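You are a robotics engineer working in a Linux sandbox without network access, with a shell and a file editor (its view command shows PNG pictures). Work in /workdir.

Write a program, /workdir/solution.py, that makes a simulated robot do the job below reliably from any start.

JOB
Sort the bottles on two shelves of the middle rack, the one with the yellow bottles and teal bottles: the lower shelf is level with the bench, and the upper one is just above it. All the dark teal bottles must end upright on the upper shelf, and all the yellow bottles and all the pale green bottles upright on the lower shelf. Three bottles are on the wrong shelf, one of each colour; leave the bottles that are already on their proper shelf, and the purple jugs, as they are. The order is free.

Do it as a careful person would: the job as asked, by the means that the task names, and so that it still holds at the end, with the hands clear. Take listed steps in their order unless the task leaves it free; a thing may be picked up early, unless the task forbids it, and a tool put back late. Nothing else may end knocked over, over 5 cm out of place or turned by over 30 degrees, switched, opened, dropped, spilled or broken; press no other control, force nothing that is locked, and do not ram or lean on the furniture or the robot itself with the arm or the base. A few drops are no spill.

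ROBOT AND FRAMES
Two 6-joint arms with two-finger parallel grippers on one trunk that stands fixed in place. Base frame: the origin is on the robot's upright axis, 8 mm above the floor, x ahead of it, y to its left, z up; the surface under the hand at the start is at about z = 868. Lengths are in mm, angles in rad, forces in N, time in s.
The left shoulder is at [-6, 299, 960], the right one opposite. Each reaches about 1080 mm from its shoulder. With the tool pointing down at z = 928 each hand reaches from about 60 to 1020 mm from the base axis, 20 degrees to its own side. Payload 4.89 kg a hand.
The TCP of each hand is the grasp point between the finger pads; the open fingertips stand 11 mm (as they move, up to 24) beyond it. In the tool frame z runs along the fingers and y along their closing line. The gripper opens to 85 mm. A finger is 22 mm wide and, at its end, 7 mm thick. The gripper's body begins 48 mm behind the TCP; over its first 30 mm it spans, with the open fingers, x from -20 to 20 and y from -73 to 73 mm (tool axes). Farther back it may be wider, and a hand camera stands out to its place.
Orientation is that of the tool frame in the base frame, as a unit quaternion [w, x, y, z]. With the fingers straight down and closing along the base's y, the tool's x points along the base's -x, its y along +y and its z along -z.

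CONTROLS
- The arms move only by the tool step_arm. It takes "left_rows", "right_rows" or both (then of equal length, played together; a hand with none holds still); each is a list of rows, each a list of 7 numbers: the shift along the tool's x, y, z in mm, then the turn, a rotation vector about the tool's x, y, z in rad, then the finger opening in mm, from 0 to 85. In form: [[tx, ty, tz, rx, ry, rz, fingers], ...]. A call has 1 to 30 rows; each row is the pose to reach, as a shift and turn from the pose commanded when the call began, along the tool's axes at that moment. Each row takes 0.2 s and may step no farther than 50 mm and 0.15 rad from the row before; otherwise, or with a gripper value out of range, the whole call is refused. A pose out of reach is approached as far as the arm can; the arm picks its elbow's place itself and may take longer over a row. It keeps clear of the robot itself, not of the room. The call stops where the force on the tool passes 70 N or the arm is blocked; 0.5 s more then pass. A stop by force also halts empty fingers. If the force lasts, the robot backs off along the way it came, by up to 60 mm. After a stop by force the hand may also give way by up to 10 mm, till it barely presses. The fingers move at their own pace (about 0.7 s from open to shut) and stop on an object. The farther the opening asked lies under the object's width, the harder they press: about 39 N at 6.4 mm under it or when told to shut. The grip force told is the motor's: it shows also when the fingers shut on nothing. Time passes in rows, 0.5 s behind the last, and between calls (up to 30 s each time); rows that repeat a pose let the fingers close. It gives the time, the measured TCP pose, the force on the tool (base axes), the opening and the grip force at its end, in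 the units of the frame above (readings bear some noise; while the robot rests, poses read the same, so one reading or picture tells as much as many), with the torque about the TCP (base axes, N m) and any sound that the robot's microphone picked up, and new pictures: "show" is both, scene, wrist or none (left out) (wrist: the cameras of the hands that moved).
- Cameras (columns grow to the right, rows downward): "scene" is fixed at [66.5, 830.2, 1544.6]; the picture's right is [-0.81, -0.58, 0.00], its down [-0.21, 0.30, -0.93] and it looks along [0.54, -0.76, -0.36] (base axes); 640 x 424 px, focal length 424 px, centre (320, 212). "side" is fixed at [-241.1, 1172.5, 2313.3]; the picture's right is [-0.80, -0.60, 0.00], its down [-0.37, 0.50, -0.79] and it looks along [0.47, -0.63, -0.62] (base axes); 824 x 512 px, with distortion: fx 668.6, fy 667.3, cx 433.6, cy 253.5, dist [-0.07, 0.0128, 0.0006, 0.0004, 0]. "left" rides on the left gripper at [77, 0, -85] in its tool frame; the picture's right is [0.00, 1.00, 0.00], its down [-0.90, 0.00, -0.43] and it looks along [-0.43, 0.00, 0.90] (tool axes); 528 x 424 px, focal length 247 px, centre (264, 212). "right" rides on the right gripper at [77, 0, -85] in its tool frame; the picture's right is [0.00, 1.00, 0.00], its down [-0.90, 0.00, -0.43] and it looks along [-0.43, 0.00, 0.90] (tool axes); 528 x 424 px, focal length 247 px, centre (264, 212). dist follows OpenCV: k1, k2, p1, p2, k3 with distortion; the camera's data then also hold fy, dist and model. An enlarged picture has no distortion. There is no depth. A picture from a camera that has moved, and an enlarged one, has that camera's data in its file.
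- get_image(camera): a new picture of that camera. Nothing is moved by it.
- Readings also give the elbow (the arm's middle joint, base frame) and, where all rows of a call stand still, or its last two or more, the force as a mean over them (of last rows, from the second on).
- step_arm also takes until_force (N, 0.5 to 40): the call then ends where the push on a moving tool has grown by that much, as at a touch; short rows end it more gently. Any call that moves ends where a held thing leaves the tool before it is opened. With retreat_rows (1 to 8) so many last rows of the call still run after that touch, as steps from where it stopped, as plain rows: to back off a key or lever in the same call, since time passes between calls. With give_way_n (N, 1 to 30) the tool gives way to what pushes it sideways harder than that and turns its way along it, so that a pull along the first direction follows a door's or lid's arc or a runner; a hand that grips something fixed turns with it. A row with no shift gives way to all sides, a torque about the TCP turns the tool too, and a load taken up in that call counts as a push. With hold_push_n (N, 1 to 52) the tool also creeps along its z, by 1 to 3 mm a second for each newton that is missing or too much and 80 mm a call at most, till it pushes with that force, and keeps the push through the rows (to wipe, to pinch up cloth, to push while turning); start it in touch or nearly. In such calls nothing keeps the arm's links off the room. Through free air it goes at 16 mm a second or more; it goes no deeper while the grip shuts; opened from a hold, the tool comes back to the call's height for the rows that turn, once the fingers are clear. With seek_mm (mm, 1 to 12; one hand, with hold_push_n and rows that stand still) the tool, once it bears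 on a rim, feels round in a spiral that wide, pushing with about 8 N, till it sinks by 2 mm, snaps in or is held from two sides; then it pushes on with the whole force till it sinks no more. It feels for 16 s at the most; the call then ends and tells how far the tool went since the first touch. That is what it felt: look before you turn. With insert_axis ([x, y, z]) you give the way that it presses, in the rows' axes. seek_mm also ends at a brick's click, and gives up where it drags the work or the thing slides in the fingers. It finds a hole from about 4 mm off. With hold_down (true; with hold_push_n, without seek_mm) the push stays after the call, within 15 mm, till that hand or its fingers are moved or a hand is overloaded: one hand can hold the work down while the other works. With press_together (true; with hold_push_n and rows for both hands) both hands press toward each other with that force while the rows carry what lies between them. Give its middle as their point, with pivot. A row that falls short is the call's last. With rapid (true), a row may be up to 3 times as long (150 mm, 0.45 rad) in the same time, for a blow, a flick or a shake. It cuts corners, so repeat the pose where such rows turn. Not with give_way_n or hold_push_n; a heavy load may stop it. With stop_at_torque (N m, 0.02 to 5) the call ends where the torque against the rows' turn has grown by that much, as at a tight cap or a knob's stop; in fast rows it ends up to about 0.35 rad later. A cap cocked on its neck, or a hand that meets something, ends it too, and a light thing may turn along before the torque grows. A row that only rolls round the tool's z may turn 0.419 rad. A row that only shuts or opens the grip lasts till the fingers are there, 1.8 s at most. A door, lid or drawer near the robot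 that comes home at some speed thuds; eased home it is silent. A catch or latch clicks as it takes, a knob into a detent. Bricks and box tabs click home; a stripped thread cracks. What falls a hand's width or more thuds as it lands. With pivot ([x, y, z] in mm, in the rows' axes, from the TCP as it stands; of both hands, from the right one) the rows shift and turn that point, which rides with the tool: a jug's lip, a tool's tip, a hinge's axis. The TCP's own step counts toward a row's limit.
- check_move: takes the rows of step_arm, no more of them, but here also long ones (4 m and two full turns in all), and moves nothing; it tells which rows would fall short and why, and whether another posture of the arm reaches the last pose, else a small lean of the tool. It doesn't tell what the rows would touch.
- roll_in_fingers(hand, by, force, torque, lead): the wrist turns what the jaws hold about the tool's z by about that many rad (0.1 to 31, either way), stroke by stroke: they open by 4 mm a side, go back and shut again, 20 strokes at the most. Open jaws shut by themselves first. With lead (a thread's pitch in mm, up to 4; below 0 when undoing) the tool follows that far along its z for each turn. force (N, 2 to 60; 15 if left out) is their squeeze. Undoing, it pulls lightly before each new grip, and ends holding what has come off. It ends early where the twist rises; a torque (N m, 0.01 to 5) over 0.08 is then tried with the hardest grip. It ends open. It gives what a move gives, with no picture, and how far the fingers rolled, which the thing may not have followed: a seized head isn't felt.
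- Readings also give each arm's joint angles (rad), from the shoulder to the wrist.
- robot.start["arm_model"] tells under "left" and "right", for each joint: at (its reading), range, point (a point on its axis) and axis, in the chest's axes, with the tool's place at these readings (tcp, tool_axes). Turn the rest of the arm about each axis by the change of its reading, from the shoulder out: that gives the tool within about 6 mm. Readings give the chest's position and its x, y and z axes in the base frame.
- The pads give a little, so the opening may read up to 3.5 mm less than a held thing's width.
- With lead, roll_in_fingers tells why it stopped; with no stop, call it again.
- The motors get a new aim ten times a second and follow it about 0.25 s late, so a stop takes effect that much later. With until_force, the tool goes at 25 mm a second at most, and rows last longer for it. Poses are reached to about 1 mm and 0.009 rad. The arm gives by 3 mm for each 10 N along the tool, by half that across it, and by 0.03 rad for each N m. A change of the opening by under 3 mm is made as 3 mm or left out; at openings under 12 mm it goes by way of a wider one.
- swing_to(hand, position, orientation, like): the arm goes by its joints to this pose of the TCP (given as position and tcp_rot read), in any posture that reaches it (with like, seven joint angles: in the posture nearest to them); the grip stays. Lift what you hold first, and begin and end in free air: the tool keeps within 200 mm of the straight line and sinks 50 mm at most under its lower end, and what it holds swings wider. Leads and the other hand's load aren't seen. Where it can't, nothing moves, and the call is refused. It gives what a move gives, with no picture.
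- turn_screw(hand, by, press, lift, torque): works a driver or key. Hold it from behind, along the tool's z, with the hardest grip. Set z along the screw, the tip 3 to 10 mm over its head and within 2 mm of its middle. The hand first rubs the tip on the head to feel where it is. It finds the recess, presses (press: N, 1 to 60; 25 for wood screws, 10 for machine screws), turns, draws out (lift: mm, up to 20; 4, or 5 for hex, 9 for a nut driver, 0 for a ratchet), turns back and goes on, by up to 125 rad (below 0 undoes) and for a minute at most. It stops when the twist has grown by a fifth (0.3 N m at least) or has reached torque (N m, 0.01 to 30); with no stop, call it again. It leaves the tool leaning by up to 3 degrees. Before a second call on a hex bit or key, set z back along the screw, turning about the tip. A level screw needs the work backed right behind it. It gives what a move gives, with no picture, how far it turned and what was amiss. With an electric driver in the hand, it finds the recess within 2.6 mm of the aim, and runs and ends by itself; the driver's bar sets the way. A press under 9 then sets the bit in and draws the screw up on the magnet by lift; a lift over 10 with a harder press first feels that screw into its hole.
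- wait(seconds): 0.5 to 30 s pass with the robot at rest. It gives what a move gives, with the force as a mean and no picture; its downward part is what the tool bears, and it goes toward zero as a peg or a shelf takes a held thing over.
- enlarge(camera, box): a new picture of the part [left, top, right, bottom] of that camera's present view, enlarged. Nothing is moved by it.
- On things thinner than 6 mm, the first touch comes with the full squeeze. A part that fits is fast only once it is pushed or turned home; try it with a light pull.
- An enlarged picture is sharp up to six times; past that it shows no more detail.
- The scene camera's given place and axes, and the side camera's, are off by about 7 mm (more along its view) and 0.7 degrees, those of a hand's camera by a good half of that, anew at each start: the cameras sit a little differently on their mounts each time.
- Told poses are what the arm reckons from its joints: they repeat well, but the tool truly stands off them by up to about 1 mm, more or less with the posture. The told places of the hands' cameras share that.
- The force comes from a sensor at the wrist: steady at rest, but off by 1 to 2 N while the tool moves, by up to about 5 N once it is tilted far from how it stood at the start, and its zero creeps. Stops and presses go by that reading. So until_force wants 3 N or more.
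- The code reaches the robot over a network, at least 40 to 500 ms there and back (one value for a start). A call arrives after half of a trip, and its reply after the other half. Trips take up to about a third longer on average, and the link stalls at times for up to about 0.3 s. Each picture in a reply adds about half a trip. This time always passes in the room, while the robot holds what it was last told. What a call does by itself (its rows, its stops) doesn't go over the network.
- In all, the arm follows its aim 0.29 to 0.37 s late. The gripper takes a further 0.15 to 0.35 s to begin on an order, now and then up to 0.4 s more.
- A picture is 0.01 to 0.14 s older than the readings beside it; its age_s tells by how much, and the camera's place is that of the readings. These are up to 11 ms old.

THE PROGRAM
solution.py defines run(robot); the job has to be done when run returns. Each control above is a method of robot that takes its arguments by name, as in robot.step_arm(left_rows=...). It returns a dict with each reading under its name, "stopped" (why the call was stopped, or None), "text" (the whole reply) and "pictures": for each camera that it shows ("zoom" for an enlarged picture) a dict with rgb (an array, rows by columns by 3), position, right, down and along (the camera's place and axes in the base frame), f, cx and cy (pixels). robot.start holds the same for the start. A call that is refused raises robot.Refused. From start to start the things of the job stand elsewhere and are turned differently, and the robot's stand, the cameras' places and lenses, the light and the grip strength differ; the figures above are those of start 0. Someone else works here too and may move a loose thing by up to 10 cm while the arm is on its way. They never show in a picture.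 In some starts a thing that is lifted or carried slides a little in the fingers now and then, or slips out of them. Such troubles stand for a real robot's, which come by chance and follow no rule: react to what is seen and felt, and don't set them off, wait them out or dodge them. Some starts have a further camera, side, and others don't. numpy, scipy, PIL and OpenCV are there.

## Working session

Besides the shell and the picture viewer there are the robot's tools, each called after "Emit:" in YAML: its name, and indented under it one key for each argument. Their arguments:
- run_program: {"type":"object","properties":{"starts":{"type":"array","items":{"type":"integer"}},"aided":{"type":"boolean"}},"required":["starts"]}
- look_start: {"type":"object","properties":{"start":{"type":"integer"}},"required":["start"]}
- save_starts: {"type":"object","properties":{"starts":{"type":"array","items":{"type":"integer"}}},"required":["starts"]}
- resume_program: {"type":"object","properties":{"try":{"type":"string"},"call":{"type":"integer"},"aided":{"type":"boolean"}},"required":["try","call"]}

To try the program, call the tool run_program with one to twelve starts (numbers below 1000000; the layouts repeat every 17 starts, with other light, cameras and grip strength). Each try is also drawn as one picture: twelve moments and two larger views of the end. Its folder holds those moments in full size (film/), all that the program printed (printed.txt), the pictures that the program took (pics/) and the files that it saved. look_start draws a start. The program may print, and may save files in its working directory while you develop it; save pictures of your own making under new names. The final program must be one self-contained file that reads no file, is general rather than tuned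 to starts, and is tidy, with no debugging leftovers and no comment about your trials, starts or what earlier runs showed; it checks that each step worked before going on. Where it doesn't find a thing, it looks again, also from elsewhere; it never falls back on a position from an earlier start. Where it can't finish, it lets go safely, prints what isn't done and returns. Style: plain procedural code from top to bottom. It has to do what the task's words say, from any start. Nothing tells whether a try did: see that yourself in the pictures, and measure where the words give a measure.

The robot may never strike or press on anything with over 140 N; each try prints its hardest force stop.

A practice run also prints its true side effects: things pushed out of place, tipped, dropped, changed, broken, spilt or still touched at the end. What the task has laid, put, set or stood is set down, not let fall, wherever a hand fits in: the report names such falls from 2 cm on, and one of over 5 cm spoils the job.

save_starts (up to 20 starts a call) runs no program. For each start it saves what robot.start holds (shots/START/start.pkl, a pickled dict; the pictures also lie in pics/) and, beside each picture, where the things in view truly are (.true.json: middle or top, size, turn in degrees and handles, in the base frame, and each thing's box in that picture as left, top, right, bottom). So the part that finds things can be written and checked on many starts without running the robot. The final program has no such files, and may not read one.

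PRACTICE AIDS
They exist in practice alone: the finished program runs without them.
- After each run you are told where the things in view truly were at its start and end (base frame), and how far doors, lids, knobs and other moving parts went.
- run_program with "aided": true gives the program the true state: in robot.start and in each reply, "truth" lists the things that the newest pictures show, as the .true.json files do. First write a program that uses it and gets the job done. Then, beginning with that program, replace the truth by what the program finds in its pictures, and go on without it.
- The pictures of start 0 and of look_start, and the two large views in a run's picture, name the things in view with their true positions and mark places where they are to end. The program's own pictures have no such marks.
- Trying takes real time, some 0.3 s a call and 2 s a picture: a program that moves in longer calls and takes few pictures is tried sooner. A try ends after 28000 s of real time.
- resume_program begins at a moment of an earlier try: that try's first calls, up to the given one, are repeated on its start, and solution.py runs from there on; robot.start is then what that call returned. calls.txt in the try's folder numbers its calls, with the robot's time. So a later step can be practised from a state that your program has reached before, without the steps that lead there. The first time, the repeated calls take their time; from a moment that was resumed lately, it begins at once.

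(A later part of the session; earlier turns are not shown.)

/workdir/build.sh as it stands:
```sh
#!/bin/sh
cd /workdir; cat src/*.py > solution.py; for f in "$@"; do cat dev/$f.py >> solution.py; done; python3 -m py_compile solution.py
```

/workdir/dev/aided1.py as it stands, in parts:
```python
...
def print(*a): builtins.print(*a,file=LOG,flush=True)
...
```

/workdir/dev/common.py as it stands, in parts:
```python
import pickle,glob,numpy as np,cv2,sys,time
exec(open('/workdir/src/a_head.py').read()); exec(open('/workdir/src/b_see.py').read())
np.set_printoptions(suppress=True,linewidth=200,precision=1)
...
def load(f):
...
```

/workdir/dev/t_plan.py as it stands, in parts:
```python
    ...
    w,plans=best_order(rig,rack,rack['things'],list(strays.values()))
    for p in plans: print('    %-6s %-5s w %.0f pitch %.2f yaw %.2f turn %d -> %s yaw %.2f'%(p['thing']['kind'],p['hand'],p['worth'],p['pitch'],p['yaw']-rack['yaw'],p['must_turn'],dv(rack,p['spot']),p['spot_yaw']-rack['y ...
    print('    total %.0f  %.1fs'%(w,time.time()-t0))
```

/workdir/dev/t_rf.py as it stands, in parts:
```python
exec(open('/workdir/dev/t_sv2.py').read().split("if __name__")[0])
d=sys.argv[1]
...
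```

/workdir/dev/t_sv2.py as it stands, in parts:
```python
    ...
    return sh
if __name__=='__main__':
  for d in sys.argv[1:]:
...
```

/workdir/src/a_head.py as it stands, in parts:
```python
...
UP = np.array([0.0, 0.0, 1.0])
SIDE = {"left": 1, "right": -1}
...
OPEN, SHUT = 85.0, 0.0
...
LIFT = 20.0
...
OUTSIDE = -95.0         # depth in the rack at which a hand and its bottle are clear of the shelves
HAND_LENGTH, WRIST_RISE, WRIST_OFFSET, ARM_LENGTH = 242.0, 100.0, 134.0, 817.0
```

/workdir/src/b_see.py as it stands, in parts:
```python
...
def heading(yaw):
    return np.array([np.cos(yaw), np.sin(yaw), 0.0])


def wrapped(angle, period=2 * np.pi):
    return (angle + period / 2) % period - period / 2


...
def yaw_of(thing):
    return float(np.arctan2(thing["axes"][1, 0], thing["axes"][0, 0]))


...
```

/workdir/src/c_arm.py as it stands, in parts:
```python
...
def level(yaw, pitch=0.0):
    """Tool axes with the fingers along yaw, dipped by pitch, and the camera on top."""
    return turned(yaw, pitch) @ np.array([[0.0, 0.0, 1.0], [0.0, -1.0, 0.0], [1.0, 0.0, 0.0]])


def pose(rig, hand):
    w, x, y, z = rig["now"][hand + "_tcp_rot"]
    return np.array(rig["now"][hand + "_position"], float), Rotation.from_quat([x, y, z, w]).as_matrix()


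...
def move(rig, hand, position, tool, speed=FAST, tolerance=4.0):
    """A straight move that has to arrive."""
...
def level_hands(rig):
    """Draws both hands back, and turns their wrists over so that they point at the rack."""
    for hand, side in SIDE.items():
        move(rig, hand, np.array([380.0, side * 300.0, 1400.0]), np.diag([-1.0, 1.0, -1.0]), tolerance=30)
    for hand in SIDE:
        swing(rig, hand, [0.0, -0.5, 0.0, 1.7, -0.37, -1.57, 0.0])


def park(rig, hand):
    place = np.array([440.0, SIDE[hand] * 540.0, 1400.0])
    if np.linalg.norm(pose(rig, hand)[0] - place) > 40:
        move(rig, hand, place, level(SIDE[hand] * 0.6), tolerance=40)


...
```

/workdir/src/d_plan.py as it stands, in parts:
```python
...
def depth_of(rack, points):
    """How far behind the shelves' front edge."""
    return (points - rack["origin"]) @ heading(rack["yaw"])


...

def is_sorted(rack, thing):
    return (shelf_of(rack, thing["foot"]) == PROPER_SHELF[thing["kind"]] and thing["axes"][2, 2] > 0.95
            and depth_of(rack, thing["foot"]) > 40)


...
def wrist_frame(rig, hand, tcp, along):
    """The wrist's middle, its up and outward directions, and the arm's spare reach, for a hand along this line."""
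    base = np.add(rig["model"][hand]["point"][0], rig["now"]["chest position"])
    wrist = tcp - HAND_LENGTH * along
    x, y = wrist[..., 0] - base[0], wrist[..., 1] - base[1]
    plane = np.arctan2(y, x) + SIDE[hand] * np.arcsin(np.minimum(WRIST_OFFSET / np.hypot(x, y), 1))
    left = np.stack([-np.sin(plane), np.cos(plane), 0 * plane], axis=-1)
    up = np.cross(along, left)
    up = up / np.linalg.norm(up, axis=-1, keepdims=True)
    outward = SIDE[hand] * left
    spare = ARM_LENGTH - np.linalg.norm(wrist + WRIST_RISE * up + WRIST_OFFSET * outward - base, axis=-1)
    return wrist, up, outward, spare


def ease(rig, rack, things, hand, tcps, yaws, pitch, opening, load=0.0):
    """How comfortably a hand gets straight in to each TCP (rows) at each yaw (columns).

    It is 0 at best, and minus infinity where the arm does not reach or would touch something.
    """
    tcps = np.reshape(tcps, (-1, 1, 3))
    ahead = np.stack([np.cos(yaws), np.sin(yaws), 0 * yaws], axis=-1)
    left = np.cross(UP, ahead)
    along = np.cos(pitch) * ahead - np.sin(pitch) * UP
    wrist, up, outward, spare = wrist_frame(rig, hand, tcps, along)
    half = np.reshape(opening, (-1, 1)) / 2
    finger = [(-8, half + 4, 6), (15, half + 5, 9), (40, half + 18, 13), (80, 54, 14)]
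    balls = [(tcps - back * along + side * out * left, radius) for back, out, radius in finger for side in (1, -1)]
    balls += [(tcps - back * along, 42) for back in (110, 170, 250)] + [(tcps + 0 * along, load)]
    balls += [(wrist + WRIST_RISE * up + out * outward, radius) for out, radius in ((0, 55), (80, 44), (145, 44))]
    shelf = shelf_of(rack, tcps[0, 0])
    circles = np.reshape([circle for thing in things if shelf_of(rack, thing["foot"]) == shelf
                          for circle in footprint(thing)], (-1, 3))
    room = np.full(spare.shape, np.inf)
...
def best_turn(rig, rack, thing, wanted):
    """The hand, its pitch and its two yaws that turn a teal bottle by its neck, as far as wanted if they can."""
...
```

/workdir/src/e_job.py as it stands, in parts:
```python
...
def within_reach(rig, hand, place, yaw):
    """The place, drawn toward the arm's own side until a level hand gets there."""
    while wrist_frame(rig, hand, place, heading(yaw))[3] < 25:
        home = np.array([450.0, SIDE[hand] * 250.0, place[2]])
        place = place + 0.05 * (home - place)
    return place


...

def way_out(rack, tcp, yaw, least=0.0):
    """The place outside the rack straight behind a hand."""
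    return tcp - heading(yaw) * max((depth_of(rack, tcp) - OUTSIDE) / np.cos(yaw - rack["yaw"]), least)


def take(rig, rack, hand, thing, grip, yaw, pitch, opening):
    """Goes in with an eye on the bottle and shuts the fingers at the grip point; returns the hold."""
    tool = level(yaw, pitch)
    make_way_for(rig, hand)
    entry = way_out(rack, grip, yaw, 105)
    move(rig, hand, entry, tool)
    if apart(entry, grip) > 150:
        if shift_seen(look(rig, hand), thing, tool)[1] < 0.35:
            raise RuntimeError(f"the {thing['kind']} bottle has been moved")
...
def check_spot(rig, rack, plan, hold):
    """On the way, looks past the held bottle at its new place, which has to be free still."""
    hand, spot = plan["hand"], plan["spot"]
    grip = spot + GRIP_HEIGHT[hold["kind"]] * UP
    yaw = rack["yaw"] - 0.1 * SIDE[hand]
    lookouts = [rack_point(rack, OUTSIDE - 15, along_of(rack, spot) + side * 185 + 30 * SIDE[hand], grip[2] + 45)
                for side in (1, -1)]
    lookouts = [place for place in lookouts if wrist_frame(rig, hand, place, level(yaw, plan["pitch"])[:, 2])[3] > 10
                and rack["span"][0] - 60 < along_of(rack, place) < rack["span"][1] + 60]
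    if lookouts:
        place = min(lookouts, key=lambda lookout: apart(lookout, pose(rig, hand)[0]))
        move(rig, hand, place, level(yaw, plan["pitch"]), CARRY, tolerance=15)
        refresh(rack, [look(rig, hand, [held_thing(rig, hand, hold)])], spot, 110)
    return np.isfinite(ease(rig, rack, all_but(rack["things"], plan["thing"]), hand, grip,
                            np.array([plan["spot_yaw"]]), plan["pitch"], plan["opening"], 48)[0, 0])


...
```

Emit:
run_program:
  starts: [0]
  aided: true

```text
start 0: the program ran to its end; ended at 29 s after 13 calls; force stops 0; side effects: none; picture: runs/010_start0/film.png
truly, at the start (base frame, mm): bathroom cleaner bottle middle [769.0, -9.0, 1355.0], turned 180.0 degrees; centre rack third shelf top [894.0, -79.0, 868.0], turned -92.0 degrees; toilet cleaner bottle middle [793.0, 108.0, 962.0], turned -98.0 degrees; centre rack fourth shelf top [894.0, -79.0, 1242.0], turned -92.0 degrees; bleach bottle middle [772.0, -234.0, 1343.0], turned -144.0 degrees; price card middle [709.0, 143.0, 1575.0], turned -92.0 degrees; toilet cleaner cap middle [766.0, 185.0, 1436.0], turned -95.0 degrees; bathroom cleaner cap middle [769.0, -9.0, 1468.0], turned 180.0 degrees; toilet cleaner bottle middle [764.0, 165.0, 1336.0], turned -95.0 degrees; price card middle [693.0, -389.0, 1576.0], turned -92.0 degrees; bleach cap middle [772.0, -234.0, 1438.0], turned -144.0 degrees; lemon washing powder box middle [740.0, 29.0, 1706.0], turned -92.0 degrees
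truly, at the end (base frame, mm): bathroom cleaner bottle middle [769.0, -9.0, 1355.0], turned 180.0 degrees; centre rack third shelf top [894.0, -79.0, 868.0], turned -92.0 degrees; toilet cleaner bottle middle [793.0, 108.0, 962.0], turned -98.0 degrees; centre rack fourth shelf top [894.0, -79.0, 1242.0], turned -92.0 degrees; bleach bottle middle [772.0, -234.0, 1343.0], turned -144.0 degrees; toilet cleaner cap middle [796.0, 129.0, 1062.0], turned -98.0 degrees; bathroom cleaner cap middle [772.0, 310.0, 1094.0], turned -88.0 degrees; price card middle [713.0, 301.0, 1206.0], turned -92.0 degrees; price card middle [690.0, -492.0, 1207.0], turned -92.0 degrees; bathroom cleaner bottle middle [772.0, 310.0, 981.0], turned -88.0 degrees; toilet cleaner bottle middle [764.0, 165.0, 1336.0], turned -95.0 degrees; floor cleaner cap middle [778.0, -237.0, 1107.0], turned -100.0 degrees; floor cleaner jug middle [777.0, -242.0, 990.0], turned -100.0 degrees; floor cleaner jug middle [752.0, -423.0, 1364.0], turned -100.0 degrees; price card middle [693.0, -389.0, 1576.0], turned -92.0 degrees; floor cleaner cap middle [753.0, -417.0, 1481.0], turned -100.0 degrees
truly, parts that move: spray bottle trigger turns from 0 (shut) to 20 (open) degrees: -0 at the start, -0 to -0 on the way, -0 at the end
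name': 'spray bottle trigger', 'centre': [601.0, -718.0, 1094.0], 'handles': [[601.0, -711.0, 1088.0]], 'moves': 'turns', 'axis': [-1.0, 0.03, 0.0], 'pivot': [601.0, -722.0, 1116.0], 'now': -0.0, 'shut_open': [0.0, 20.0]}, {'name': 'toilet cleaner cap', 'centre': [779.0, 315.0, 1436.0], 'size': [36.0, 34.0, 40.0], 'yaw': -96.0, 'tilt': 0, 'foot_top_z': [1416.0, 1456.0]}, {'name': 'price card', 'centre': [713.0, 301.0, 1206.0], 'size': [100.0, 70.0, 1.0], 'yaw': -92.0, 'tilt': 90, 'foot_top_z': [1169.0, 1243.0]}, {'name': 'toilet cleaner bottle', 'centre': [777.0, 295.0, 1336.0], 'size': [94.0, 49.0, 187.0], 'yaw': -96.0, 'tilt': 0, 'foot_top_z': [1242.0, 1429.0]}, {'name': 'lavender washing powder box', 'centre': [728.0, -439.0, 1706.0], 'size': [150.0, 55.0, 200.0], 'yaw': -92.0, 'tilt': 0, 'foot_top_z': [1605.0, 1806.0]}], 'pictures': {}}
t: 29.3
left_position: [616.2, 43.6, 1059.4]
left_tcp_rot: [-0.183, 0.625, 0.155, 0.743]
left_contact_force: [-0.8, 0.3, 5.2]
left_wrist_torque: [-0.37, 0.69, -0.13]
left_grip_width: 85.1
left_gripper_force: 0.0
left_joint angles: [0.728, 0.525, 0.0, 1.642, 1.059, -2.745, -0.428]
left_elbow: [215.1, 273.1, 1327.9]
left hand out of reach, approached as far as the arm can: row 20 (row 20: the arm would meet the robot's body; short by 6.0 mm and 0.0 rad)
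right_position: [439.3, -539.3, 1399.6]
right_tcp_rot: [0.21, 0.675, -0.21, 0.675]
right_contact_force: [-4.1, 1.5, 2.5]
right_wrist_torque: [0.19, 0.28, 0.3]
right_grip_width: 85.1
right_gripper_force: 0.2
right_joint angles: [-0.733, -0.562, 0.0, 1.655, -0.478, -1.44, 0.0]
right_elbow: [-103.1, -263.1, 1319.9]
left joints allow a turn about the tool's z of: [0.0, -1.745]
chest position: [-0.1, -0.2, 960.0]
chest axes: [[1.0, 0.0, 0.0], [0.0, 1.0, 0.0], [0.0, 0.0, 1.0]]
{'at': [0.4941, 0.39602, 0.0, 0.04102, 0.44104, 1.5701, 0.4941], 'range': [[-2.96706, 2.96706], [-1.65806, 1.95477], [0.0, 0.0], [0.03491, 2.86234], [-1.15192, 4.76475], [-2.96706, 2.96706], [-3.05433, 3.05433]], 'point': [[60.0, 420.0, 0.0], [-5.4, 298.5, 0.0], [-5.4, 298.5, 0.0], [201.0, 336.1, 392.1], [347.1, 257.4, 747.3], [286.8, 145.6, 747.3], [375.2, 97.9, 647.7]], 'axis': [[0.0, 0.0, -1.0], [0.4743, 0.8804, 0.0], [0.0, 0.0, 0.0], [0.4743, 0.8804, 0.0], [-0.4743, -0.8804, 0.0], [0.8804, -0.4743, 0.0039], [-0.0031, 0.0025, 1.0]], 'slides': [False, False, False, False, False, False, False], 'tcp': [375.6, 97.6, 505.6], 'tool_axes': [[-1.0, 0.0, -0.0031], [0.0, 1.0, -0.0025], [0.0031, -0.0025, -1.0]]}
```

```bash
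cd /workdir && head -n 2 runs/010_start0/printed.txt | sed "s/'truth.*//" | cut -c1-900
```

```text
{'stopped': None, 'text': "left hand would fall short: row 1 (row 1: the arm would meet the robot's body; short by 11.0 mm and 0.0 rad; another posture of the arm reaches the last pose)", 'left hand would fall short': "row 1 (row 1: the arm would meet the robot's body; short by 11.0 mm and 0.0 rad; another posture of the arm reaches the last pose)", 
{'stopped': None, 'text': 'every row is in reach', 'every row is in reach': '', 
```

```bash
cd /workdir && cat > dev/probe.py <<'EOF'

def rowto(rig,hand,position,tool):
    start, axes = pose(rig, hand)
    return [*map(float,axes.T @ (position - start)),*map(float,Rotation.from_matrix(axes.T @ tool).as_rotvec()),85.0]
def run(robot):
    import pickle,time
    rig = {"robot": robot, "now": robot.start, "model": robot.start["arm_model"],
           "grip": {hand: OPEN for hand in SIDE}, "mount": {hand: np.zeros(3) for hand in SIDE}}
    level_hands(rig)
    rng=np.random.default_rng(0); D=[]
    for h,s in SIDE.items():
        for g in SIDE: park(rig,g)
        move(rig,h,np.array([600.,s*200,1180]),level(0))
        n=0; t0=time.time()
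        while n<900 and time.time()-t0<250:
            p=np.array([rng.uniform(450,950),s*rng.uniform(-450,600),rng.choice([rng.uniform(955,1100),rng.uniform(1340,1460)],p=[.65,.35])]); yaw=rng.uniform(-1,1); pitch=rng.choice([0,0,-0.12,-0.17,-0.3])
            if wrist_frame(rig,h,p,level(yaw,pitch)[:,2])[3]<-10: continue
            n+=1
            D.append((h,p,yaw,pitch,robot.check_move(**{h+'_rows':[rowto(rig,h,p,level(yaw,pitch))]})['text']))
    pickle.dump(D,open('map.pkl','wb'))
EOF
./build.sh probe
```

```text
(no output)
```

Emit:
run_program:
  starts: [16]
  aided: true

```text
start 16: the program ran to its end; ended at 145 s after 1813 calls; force stops 0; side effects: none; picture: runs/011_start16/film.png
truly, at the start (base frame, mm): bathroom cleaner bottle middle [912.0, -56.0, 1360.0], turned -124.0 degrees; centre rack third shelf top [1001.0, -180.0, 873.0], turned -93.0 degrees; toilet cleaner bottle middle [906.0, -14.0, 966.0], turned -92.0 degrees; centre rack fourth shelf top [1001.0, -180.0, 1247.0], turned -93.0 degrees; bleach bottle middle [948.0, -334.0, 1347.0], turned -57.0 degrees
truly, at the end (base frame, mm): bathroom cleaner bottle middle [912.0, -56.0, 1360.0], turned -124.0 degrees; centre rack third shelf top [1001.0, -180.0, 873.0], turned -93.0 degrees; toilet cleaner bottle middle [906.0, -14.0, 966.0], turned -92.0 degrees; centre rack fourth shelf top [1001.0, -180.0, 1247.0], turned -93.0 degrees; bleach bottle middle [948.0, -334.0, 1347.0], turned -57.0 degrees; floor cleaner cap middle [881.0, -335.0, 1112.0], turned -101.0 degrees; sponge middle [715.0, -389.0, 889.0]; floor cleaner jug middle [880.0, -341.0, 994.0], turned -101.0 degrees; toilet cleaner cap middle [907.0, 7.0, 1067.0], turned -92.0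 degrees; toilet cleaner bottle middle [877.0, 66.0, 1340.0], turned -96.0 degrees; price card middle [786.0, -588.0, 1212.0], turned -93.0 degrees; floor cleaner jug middle [850.0, -520.0, 1368.0], turned -101.0 degrees
```

```bash
cd /workdir && cat > dev/t_map.py <<'EOF'
exec(open('/workdir/dev/t_sv2.py').read().split("if __name__")[0])
import re,collections
D=pickle.load(open('/workdir/runs/011_start16/map.pkl','rb'))
st=pickle.load(open('/workdir/shots/16/start.pkl','rb')); rig=dict(now=st,model=st['arm_model'])
F=[];L=[]
for h,p,yaw,pitch,text in D:
    s=SIDE[h]; al=level(yaw,pitch)[:,2]
    w,up,out,spare=wrist_frame(rig,h,p,al)
    m=re.search(r'\(row 1: ([^;]*);',text); why=m.group(1) if m else ('ok' if 'every' in text else text)
    plane=np.arctan2(-s*out[0],s*out[1]); rel=s*wrapped(yaw-plane)
    F.append([w[0],s*w[1],w[2],spare,rel,pitch,s*plane,s,np.hypot(w[0]-60,s*w[1]-420),p[0],s*p[1],p[2],s*yaw]); L.append(why)
F=np.array(F);L=np.array(L)
if __name__=='__main__':
  print(collections.Counter(L))
  cols={}
  for i,(k,_) in enumerate(collections.Counter(L).most_common()): cols[k]=[(190,190,190),(0,0,255),(255,0,0),(0,160,0),(255,0,255),(0,160,255),(0,0,0)][min(i,6)]
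  print(cols)
  def plot(i,j,ri,rj,name,mask):
    im=np.full((420,480,3),255,'u1')
    for f,l in zip(F[mask],L[mask]): cv2.circle(im,(int((f[i]-ri[0])/(ri[1]-ri[0])*480),int(420-(f[j]-rj[0])/(rj[1]-rj[0])*420)),2,cols[l],-1)
    cv2.putText(im,f'{name} {ri} {rj}',(5,15),0,0.45,(0,0,0)); cv2.rectangle(im,(0,0),(479,419),(0,0,0)); return im
  lo=F[:,11]<1200
  cv2.imwrite('/workdir/pics/map.png',np.vstack([np.hstack([plot(0,1,(150,800),(-500,800),'wx wy',m),plot(4,3,(-2.5,2.5),(-50,700),'rel spare',m),plot(4,6,(-2.5,2.5),(-1.5,2),'rel plane',m)]) for m in (lo,~lo)]))
EOF
python3 dev/t_map.py
```

```text
Counter({np.str_('ok'): 1584, np.str_("the arm would meet the robot's body"): 132, np.str_('joint 5 at its end (1 is at the shoulder)'): 40, np.str_('joint 3 at its end (1 is at the shoulder)'): 20, np.str_('the arm would meet the other arm'): 15, np.str_("the arm can't take that pose from this posture"): 9})
{np.str_('ok'): (190, 190, 190), np.str_("the arm would meet the robot's body"): (0, 0, 255), np.str_('joint 5 at its end (1 is at the shoulder)'): (255, 0, 0), np.str_('joint 3 at its end (1 is at the shoulder)'): (0, 160, 0), np.str_('the arm would meet the other arm'): (255, 0, 255), np.str_("the arm can't take that pose from this posture"): (0, 160, 255)}
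```

View /workdir/pics/map.png

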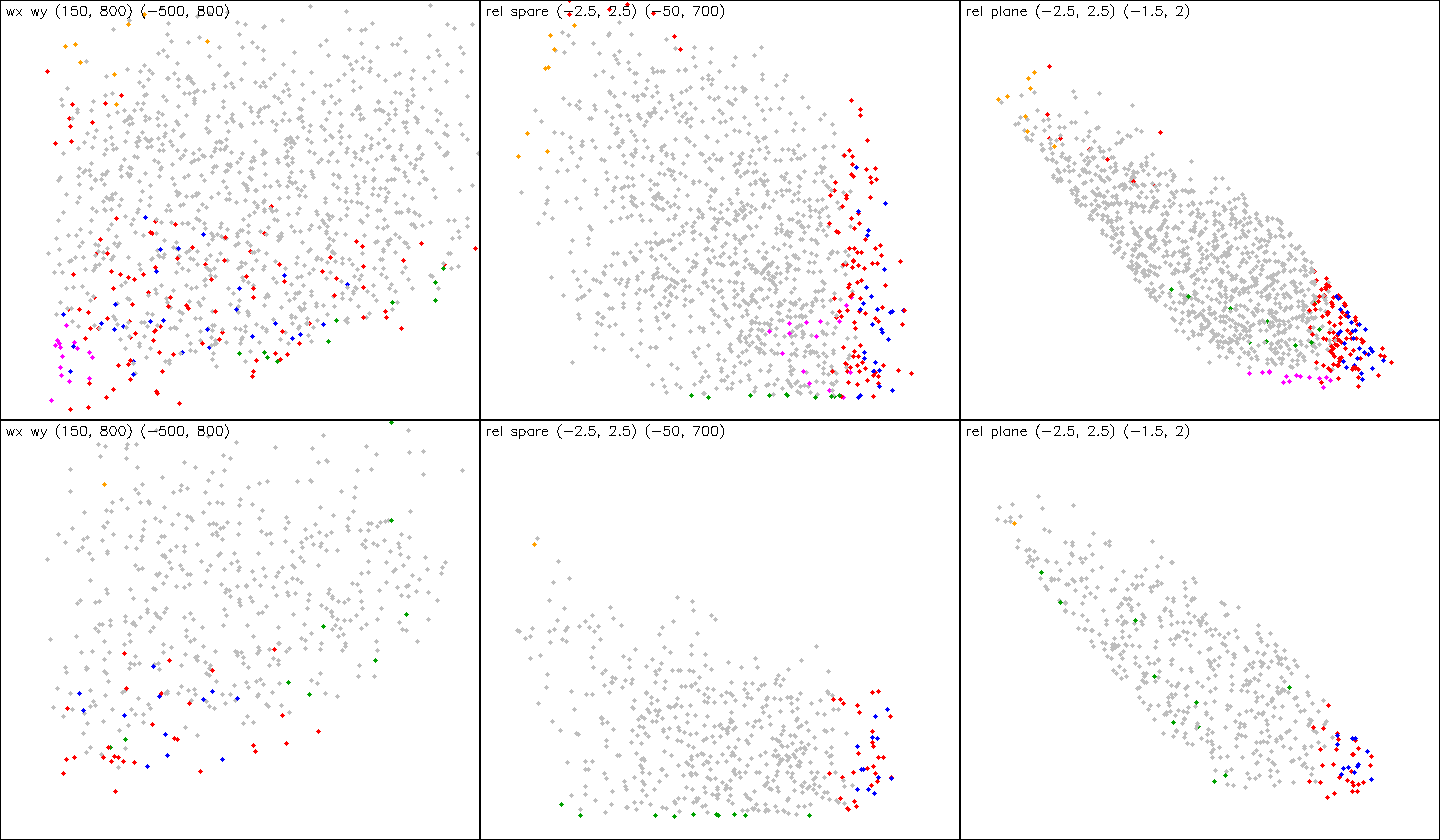

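```bash
cd /workdir && cat > /tmp/m.py <<'EOF'
__name__='x'
exec(open('/workdir/dev/t_map.py').read())
ok=L=='ok'
np.set_printoptions(precision=2)
for p in (0,-0.12,-0.17,-0.3):
    m=(F[:,5]==p)&(F[:,3]>5)&(F[:,6]>-1.05)&(F[:,4]>0.5)
    print(p,np.sort(F[m&~ok,4])[:5],np.sort(F[m&ok,4])[-5:])
m=F[:,4]<1.05
print('spare fail',np.sort(F[m&~ok&(F[:,3]<30)&(F[:,6]>-1.05),3])[-4:],np.sort(F[ok,3])[:4])
print('other arm',np.sort(F[L=='the arm would meet the other arm',6])[-3:])
print(F[~ok&(F[:,4]<0)&(F[:,3]>30)])
print(np.sort(F[ok,8])[:20])
EOF
python3 /tmp/m.py
```

```text
0 [1.42 1.43 1.43 1.44 1.46] [1.34 1.34 1.36 1.36 1.41]
-0.12 [1.35 1.36 1.37 1.38 1.38] [1.26 1.29 1.29 1.35 1.38]
-0.17 [1.23 1.25 1.29 1.29 1.3 ] [1.18 1.18 1.2  1.21 1.3 ]
-0.3 [1.15 1.15 1.15 1.17 1.19] [1.09 1.09 1.11 1.11 1.13]
spare fail [-4.51 -4.36 -4.19 12.81] [-5.9  -4.48 -3.71 -3.63]
other arm [-1.11 -1.1  -1.08]
[[ 245.55  409.83  951.5   683.82   -1.15   -0.12    0.75    1.    185.83  466.79  316.14  980.47   -0.4 ]
 [ 246.5   362.02  972.89  635.43   -0.47    0.      0.46    1.    195.31  488.47  358.28  972.89   -0.02]
 [ 292.82  480.6   916.64  710.72   -1.46   -0.3     0.85    1.    240.58  482.09  347.84  988.16   -0.61]
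 [ 430.68  671.97  975.77  430.     -1.8    -0.12    0.9     1.    448.21  580.95  484.5  1004.74   -0.9 ]
 [ 324.46  724.31 1018.41  462.49   -2.     -0.12    1.19    1.    403.17  490.77  550.92 1047.38   -0.81]
 [ 275.34  419.9   902.3   692.2    -0.96   -0.3     0.67    1.    215.34  496.89  353.83  973.81   -0.29]
 [ 247.7   475.51  976.78  773.02   -1.58   -0.17    1.04    1.    195.74  451.98  352.38 1017.73   -0.54]
 [ 307.97  476.4  1038.    654.31   -1.52   -0.17    0.78    1.    254.31  484.65  316.17 1078.94   -0.74]
 [ 259.29  605.36  979.23  636.66   -1.77   -0.17    1.26    1.    272.17  467.95  489.83 1020.17   -0.51]
 [ 345.3   754.87  966.82  420.41   -2.1    -0.17    1.17   -1.    439.93  488.64  564.24 1007.76   -0.93]
 [ 238.12  655.65 1005.25  612.03   -1.73   -0.12    1.39   -1.    295.39  465.12  576.94 1034.22   -0.33]
 [ 305.19  568.29  931.25  577.68   -1.81   -0.12    1.03   -1.    286.55  475.59  398.91  960.22   -0.78]
 [ 243.61  434.4  1020.67  612.45   -0.41    0.      0.89   -1.    184.17  458.25  546.18 1020.67    0.48]
 [ 314.45  504.61 1011.82  674.8    -1.57   -0.3     0.84   -1.    268.15  487.36  351.14 1083.33   -0.73]
 [ 214.62  580.18 1048.98  699.28   -1.57   -0.17    1.45   -1.    222.63  451.32  550.86 1089.93   -0.12]
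 [ 290.94  599.27 1310.5   478.44   -1.93   -0.17    1.14   -1.    292.36  458.4   429.43 1351.44   -0.79]
 [ 224.65  355.21  984.81  675.64   -0.7    -0.3     0.48   -1.    176.94  450.62  306.35 1056.33   -0.21]
 [ 252.02  662.47  983.85  579.46   -1.78   -0.12    1.35   -1.    309.29  469.95  561.31 1012.82   -0.43]]
[163.61 171.16 179.24 182.98 188.25 188.78 193.63 197.47 198.53 199.81 200.08 202.53 203.08 209.38 209.43 211.17 211.19 213.07 213.78 216.9 ]
```

```bash
cd /workdir && python3 - <<'EOF'
s=open('src/d_plan.py').read()
s=s.replace('''    """The wrist's middle, its up and outward directions, and the arm's spare reach, for a hand along this line."""''','''    """The wrist's middle, its up and outward directions, and the arm's spare reach, for a hand along this line.

    The reach is also used up near the shoulder, far across the trunk, and with the wrist bent sharply.
    """''')
s=s.replace('''    spare = ARM_LENGTH - np.linalg.norm(wrist + WRIST_RISE * up + WRIST_OFFSET * outward - base, axis=-1)
    return wrist, up, outward, spare
''','''    stretch = np.linalg.norm(wrist + WRIST_RISE * up + WRIST_OFFSET * outward - base, axis=-1)
    bend = SIDE[hand] * (np.arctan2(along[..., 1], along[..., 0]) - plane)
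    angle = np.min([1.35 - 0.8 * along[..., 2] - bend, 1.65 + bend, 1.05 + SIDE[hand] * plane], axis=0)
    return wrist, up, outward, np.min([ARM_LENGTH - stretch, stretch - 225, 400 * angle], axis=0)
''')
s=s.replace('''    half = np.reshape(opening''','''    spare = np.minimum(spare, wrist_frame(rig, hand, way_out(rack, tcps, yaws, 110) + 2 * LIFT * UP, along)[3])
    half = np.reshape(opening''')
s=s.replace('''    ahead = np.stack([np.cos(yaws), np.sin(yaws), 0 * yaws], axis=-1)''','''    ahead = heading(yaws)''')
s=s.replace('''    left = np.stack([-np.sin(plane), np.cos(plane), 0 * plane], axis=-1)''','''    left = heading(plane + np.pi / 2)''')
s=s.replace('''def is_sorted(''','''def way_out(rack, tcp, yaw, least=0.0):
    """The place outside the rack straight behind a hand."""
    back = np.maximum((depth_of(rack, tcp) - OUTSIDE) / np.cos(yaw - rack["yaw"]), least)
    return tcp - heading(yaw) * back[..., None]


def is_sorted(''')
open('src/d_plan.py','w').write(s)
s=open('src/b_see.py').read()
s=s.replace("return np.array([np.cos(yaw), np.sin(yaw), 0.0])","return np.stack([np.cos(yaw), np.sin(yaw), 0 * yaw], axis=-1)")
open('src/b_see.py','w').write(s)
s=open('src/e_job.py').read()
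a=s.index('def way_out'); b=s.index('def take(')
s=s[:a]+s[b:]
s=s.replace('''    while wrist_frame(rig, hand, place, heading(yaw))[3] < 25:
        home = np.array([450.0, SIDE[hand] * 250.0, place[2]])
        place = place + 0.05 * (home - place)
    return place
''','''    places = np.linspace(place, [540.0, SIDE[hand] * 180.0, place[2]], 40)
    return places[np.minimum(wrist_frame(rig, hand, places, heading(yaw))[3], 25).argmax()]
''')
open('src/e_job.py','w').write(s)
s=open('dev/t_plan.py').read()
s=s.replace("    for p in plans: print(","""    for p in plans:
      if p['must_turn']:
        wanted=wrapped(p['yaw']-yaw_of(p['thing']),np.pi); h,pi,a,b=best_turn(rig,rack,p['thing'],wanted); print('        turn %s %.2f -> %.2f left %.2f'%(h,a-rack['yaw'],b-rack['yaw'],wanted-b+a))
      p['thing']['foot']=p['spot']
      print(""")
open('dev/t_plan.py','w').write(s)
EOF
python3 dev/t_plan.py
```

```text
start 0 front x 713 yaw -0.03 v0 -73 {'yellow': '(56,65) y1', 'teal': '(76,183) y84', 'green': '(66,-159) y38'}
    green  right w -20 pitch 0.00 yaw -0.15 turn 0 -> (69,-3) yaw -0.10
        turn left 0.45 -> -0.65 left -0.27
    teal   right w -67 pitch 0.00 yaw 0.10 turn 1 -> (94,-78) yaw 0.00
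    yellow left  w -24 pitch 0.00 yaw -0.10 turn 0 -> (94,221) yaw 0.00
    total -110  1.5s
start 1 front x 717 yaw -0.02 v0 -222 {'yellow': '(26,62) y77', 'teal': '(85,162) y-53', 'green': '(140,-155) y-81'}
    green  right w -29 pitch 0.00 yaw 0.00 turn 0 -> (94,12) yaw 0.00
        turn right -0.35 -> 0.55 left 0.08
    teal   right w -62 pitch 0.00 yaw 0.05 turn 1 -> (95,-93) yaw 0.00
    yellow right w -23 pitch 0.00 yaw -0.15 turn 0 -> (70,222) yaw 0.10
    total -113  1.2s
start 2 front x 707 yaw 0.12 v0 84 {'yellow': '(48,67) y-80', 'teal': '(63,166) y52', 'green': '(83,-164) y-19'}
    green  right w -26 pitch 0.00 yaw 0.05 turn 0 -> (69,-2) yaw -0.10
        turn left 0.30 -> -0.35 left -0.01
    teal   right w -69 pitch 0.00 yaw 0.25 turn 1 -> (69,-137) yaw 0.10
    yellow left  w -22 pitch 0.00 yaw 0.15 turn 0 -> (94,222) yaw 0.10
    total -118  1.6s
start 3 front x 727 yaw -0.09 v0 -72 {'yellow': '(72,62) y41', 'teal': '(79,184) y83', 'green': '(99,-162) y47'}
    yellow right w -45 pitch 0.00 yaw 0.40 turn 0 -> (70,11) yaw 0.10
        turn left 0.50 -> -0.60 left -0.27
    teal   left  w -66 pitch 0.00 yaw 0.10 turn 1 -> (70,71) yaw -0.10
    green  right w -36 pitch 0.00 yaw -0.05 turn 0 -> (70,131) yaw 0.00
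    total -147  1.5s
start 4 front x 700 yaw -0.03 v0 -46 {'yellow': '(51,129) y-49', 'teal': '(76,183) y84', 'green': '(107,-162) y-53'}
    green  right w -22 pitch 0.00 yaw 0.00 turn 0 -> (70,-3) yaw -0.10
        turn left 0.45 -> -0.60 left -0.27
    teal   right w -67 pitch 0.00 yaw 0.15 turn 1 -> (69,-18) yaw 0.10
    yellow right w -86 pitch -0.12 yaw 0.60 turn 0 -> (94,161) yaw 0.10
    total -175  1.4s
start 5 front x 697 yaw 0.03 v0 -20 {'yellow': '(93,95) y-49', 'teal': '(60,177) y22', 'green': '(83,-163) y-19'}
    yellow right w -59 pitch -0.12 yaw 0.60 turn 0 -> (95,27) yaw 0.00
    teal   left  w -27 pitch 0.00 yaw 0.35 turn 0 -> (69,72) yaw 0.00
    green  right w -33 pitch 0.00 yaw -0.15 turn 0 -> (70,162) yaw 0.10
    total -119  1.4s
start 6 front x 710 yaw 0.07 v0 65 {'yellow': '(24,66) y-37', 'teal': '(67,215) y-79', 'green': '(29,-159) y11'}
    green  right w -19 pitch 0.00 yaw 0.00 turn 0 -> (70,11) yaw 0.00
        turn left -0.50 -> 0.50 left 0.33
    teal   left  w -75 pitch 0.00 yaw -0.05 turn 1 -> (70,-93) yaw -0.30
    yellow left  w -25 pitch 0.00 yaw -0.45 turn 0 -> (95,222) yaw 0.00
    total -119  1.9s
start 7 front x 700 yaw 0.02 v0 -29 {'yellow': '(54,117) y31', 'teal': '(72,167) y-82', 'green': '(118,-155) y-76'}
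    green  right w -23 pitch 0.00 yaw 0.10 turn 0 -> (69,-3) yaw -0.10
        turn left -0.70 -> 0.45 left 0.35
    teal   right w -67 pitch 0.00 yaw 0.05 turn 1 -> (69,-33) yaw 0.10
    yellow left  w -43 pitch 0.00 yaw 0.25 turn 0 -> (95,222) yaw 0.00
    total -134  1.5s
start 8 front x 757 yaw 0.09 v0 46 {'yellow': '(86,109) y-61', 'teal': '(72,168) y4', 'green': '(76,-156) y27'}
    yellow left  w -71 pitch -0.12 yaw 0.35 turn 0 -> (95,26) yaw 0.00
    teal   left  w -25 pitch 0.00 yaw 0.05 turn 0 -> (69,71) yaw -0.10
    green  right w -41 pitch 0.00 yaw 0.10 turn 0 -> (69,161) yaw 0.10
    total -137  1.3s
start 9 front x 729 yaw -0.03 v0 -87 {'yellow': '(51,46) y-56', 'teal': '(68,207) y13', 'green': '(83,-162) y-19'}
    green  right w -21 pitch 0.00 yaw -0.15 turn 0 -> (70,-3) yaw -0.10
    teal   right w -32 pitch 0.00 yaw 0.25 turn 0 -> (95,-108) yaw 0.00
    yellow right w -40 pitch 0.00 yaw 0.45 turn 0 -> (69,146) yaw 0.10
    total -93  1.5s
start 10 front x 693 yaw 0.05 v0 19 {'yellow': '(59,134) y10', 'teal': '(73,206) y-24', 'green': '(52,-159) y67'}
    green  right w -20 pitch 0.00 yaw -0.10 turn 0 -> (69,11) yaw 0.00
    teal   left  w -34 pitch 0.00 yaw -0.40 turn 0 -> (69,-18) yaw -0.20
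    yellow left  w -56 pitch 0.00 yaw 0.20 turn 0 -> (95,222) yaw 0.00
    total -109  1.6s
start 11 front x 709 yaw 0.03 v0 -12 {'yellow': '(65,128) y47', 'teal': '(75,183) y84', 'green': '(84,-163) y-19'}
    green  right w -22 pitch 0.00 yaw -0.10 turn 0 -> (69,-2) yaw -0.10
        turn left 0.45 -> -0.65 left -0.22
    teal   right w -68 pitch 0.00 yaw 0.15 turn 1 -> (70,-63) yaw 0.10
    yellow right w -80 pitch -0.12 yaw 0.75 turn 0 -> (95,147) yaw 0.10
    total -171  1.4s
start 12 front x 726 yaw -0.10 v0 -79 {'yellow': '(13,55) y-76', 'teal': '(82,165) y-89', 'green': '(85,-164) y-19'}
    green  right w -21 pitch 0.00 yaw -0.10 turn 0 -> (69,12) yaw 0.00
        turn left 0.45 -> -0.70 left -0.29
    teal   right w -68 pitch 0.00 yaw 0.15 turn 1 -> (94,-92) yaw 0.10
    yellow left  w -34 pitch 0.00 yaw 0.00 turn 0 -> (95,222) yaw 0.10
    total -124  1.7s
start 13 front x 696 yaw 0.05 v0 1 {'yellow': '(100,96) y-42', 'teal': '(78,184) y83', 'green': '(83,-163) y-19'}
    green  right w -21 pitch 0.00 yaw -0.10 turn 0 -> (70,11) yaw 0.00
        turn left 0.40 -> -0.60 left -0.27
    teal   right w -68 pitch 0.00 yaw 0.20 turn 1 -> (70,-33) yaw 0.10
    yellow left  w -74 pitch 0.00 yaw -0.10 turn 0 -> (94,221) yaw 0.10
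    total -164  1.3s
start 14 front x 771 yaw 0.10 v0 77 {'yellow': '(79,94) y5', 'teal': '(76,165) y-4', 'green': '(82,-163) y-19'}
    green  right w -40 pitch 0.00 yaw 0.15 turn 0 -> (69,12) yaw 0.00
    teal   left  w -43 pitch 0.00 yaw -0.05 turn 0 -> (69,-47) yaw -0.30
    yellow left  w -30 pitch 0.00 yaw 0.10 turn 0 -> (94,222) yaw 0.00
    total -113  1.3s
start 15 front x 708 yaw 0.09 v0 8 {'yellow': '(53,82) y5', 'teal': '(65,174) y54', 'green': '(83,-162) y-19'}
    green  right w -23 pitch 0.00 yaw -0.05 turn 0 -> (70,-3) yaw -0.10
        turn left 0.30 -> -0.50 left -0.01
    teal   right w -66 pitch 0.00 yaw 0.15 turn 1 -> (69,-63) yaw 0.10
    yellow left  w -20 pitch 0.00 yaw 0.05 turn 0 -> (95,221) yaw 0.00
    total -108  1.7s
start 16 front x 827 yaw -0.05 v0 -171 {'yellow': '(88,119) y58', 'teal': '(79,160) y-89', 'green': '(138,-156) y-54'}
    green  right w -49 pitch -0.12 yaw 0.05 turn 0 -> (94,-3) yaw -0.10
        turn left 0.40 -> -0.75 left -0.29
    teal   right w -67 pitch 0.00 yaw 0.15 turn 1 -> (69,-77) yaw 0.10
    total -1116  0.5s
```

```bash
cd /workdir && sed -i 's/grip\[2\] + 45)/grip[2] + 70)/' src/e_job.py && ./build.sh debug
```

```text
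(no output)
```

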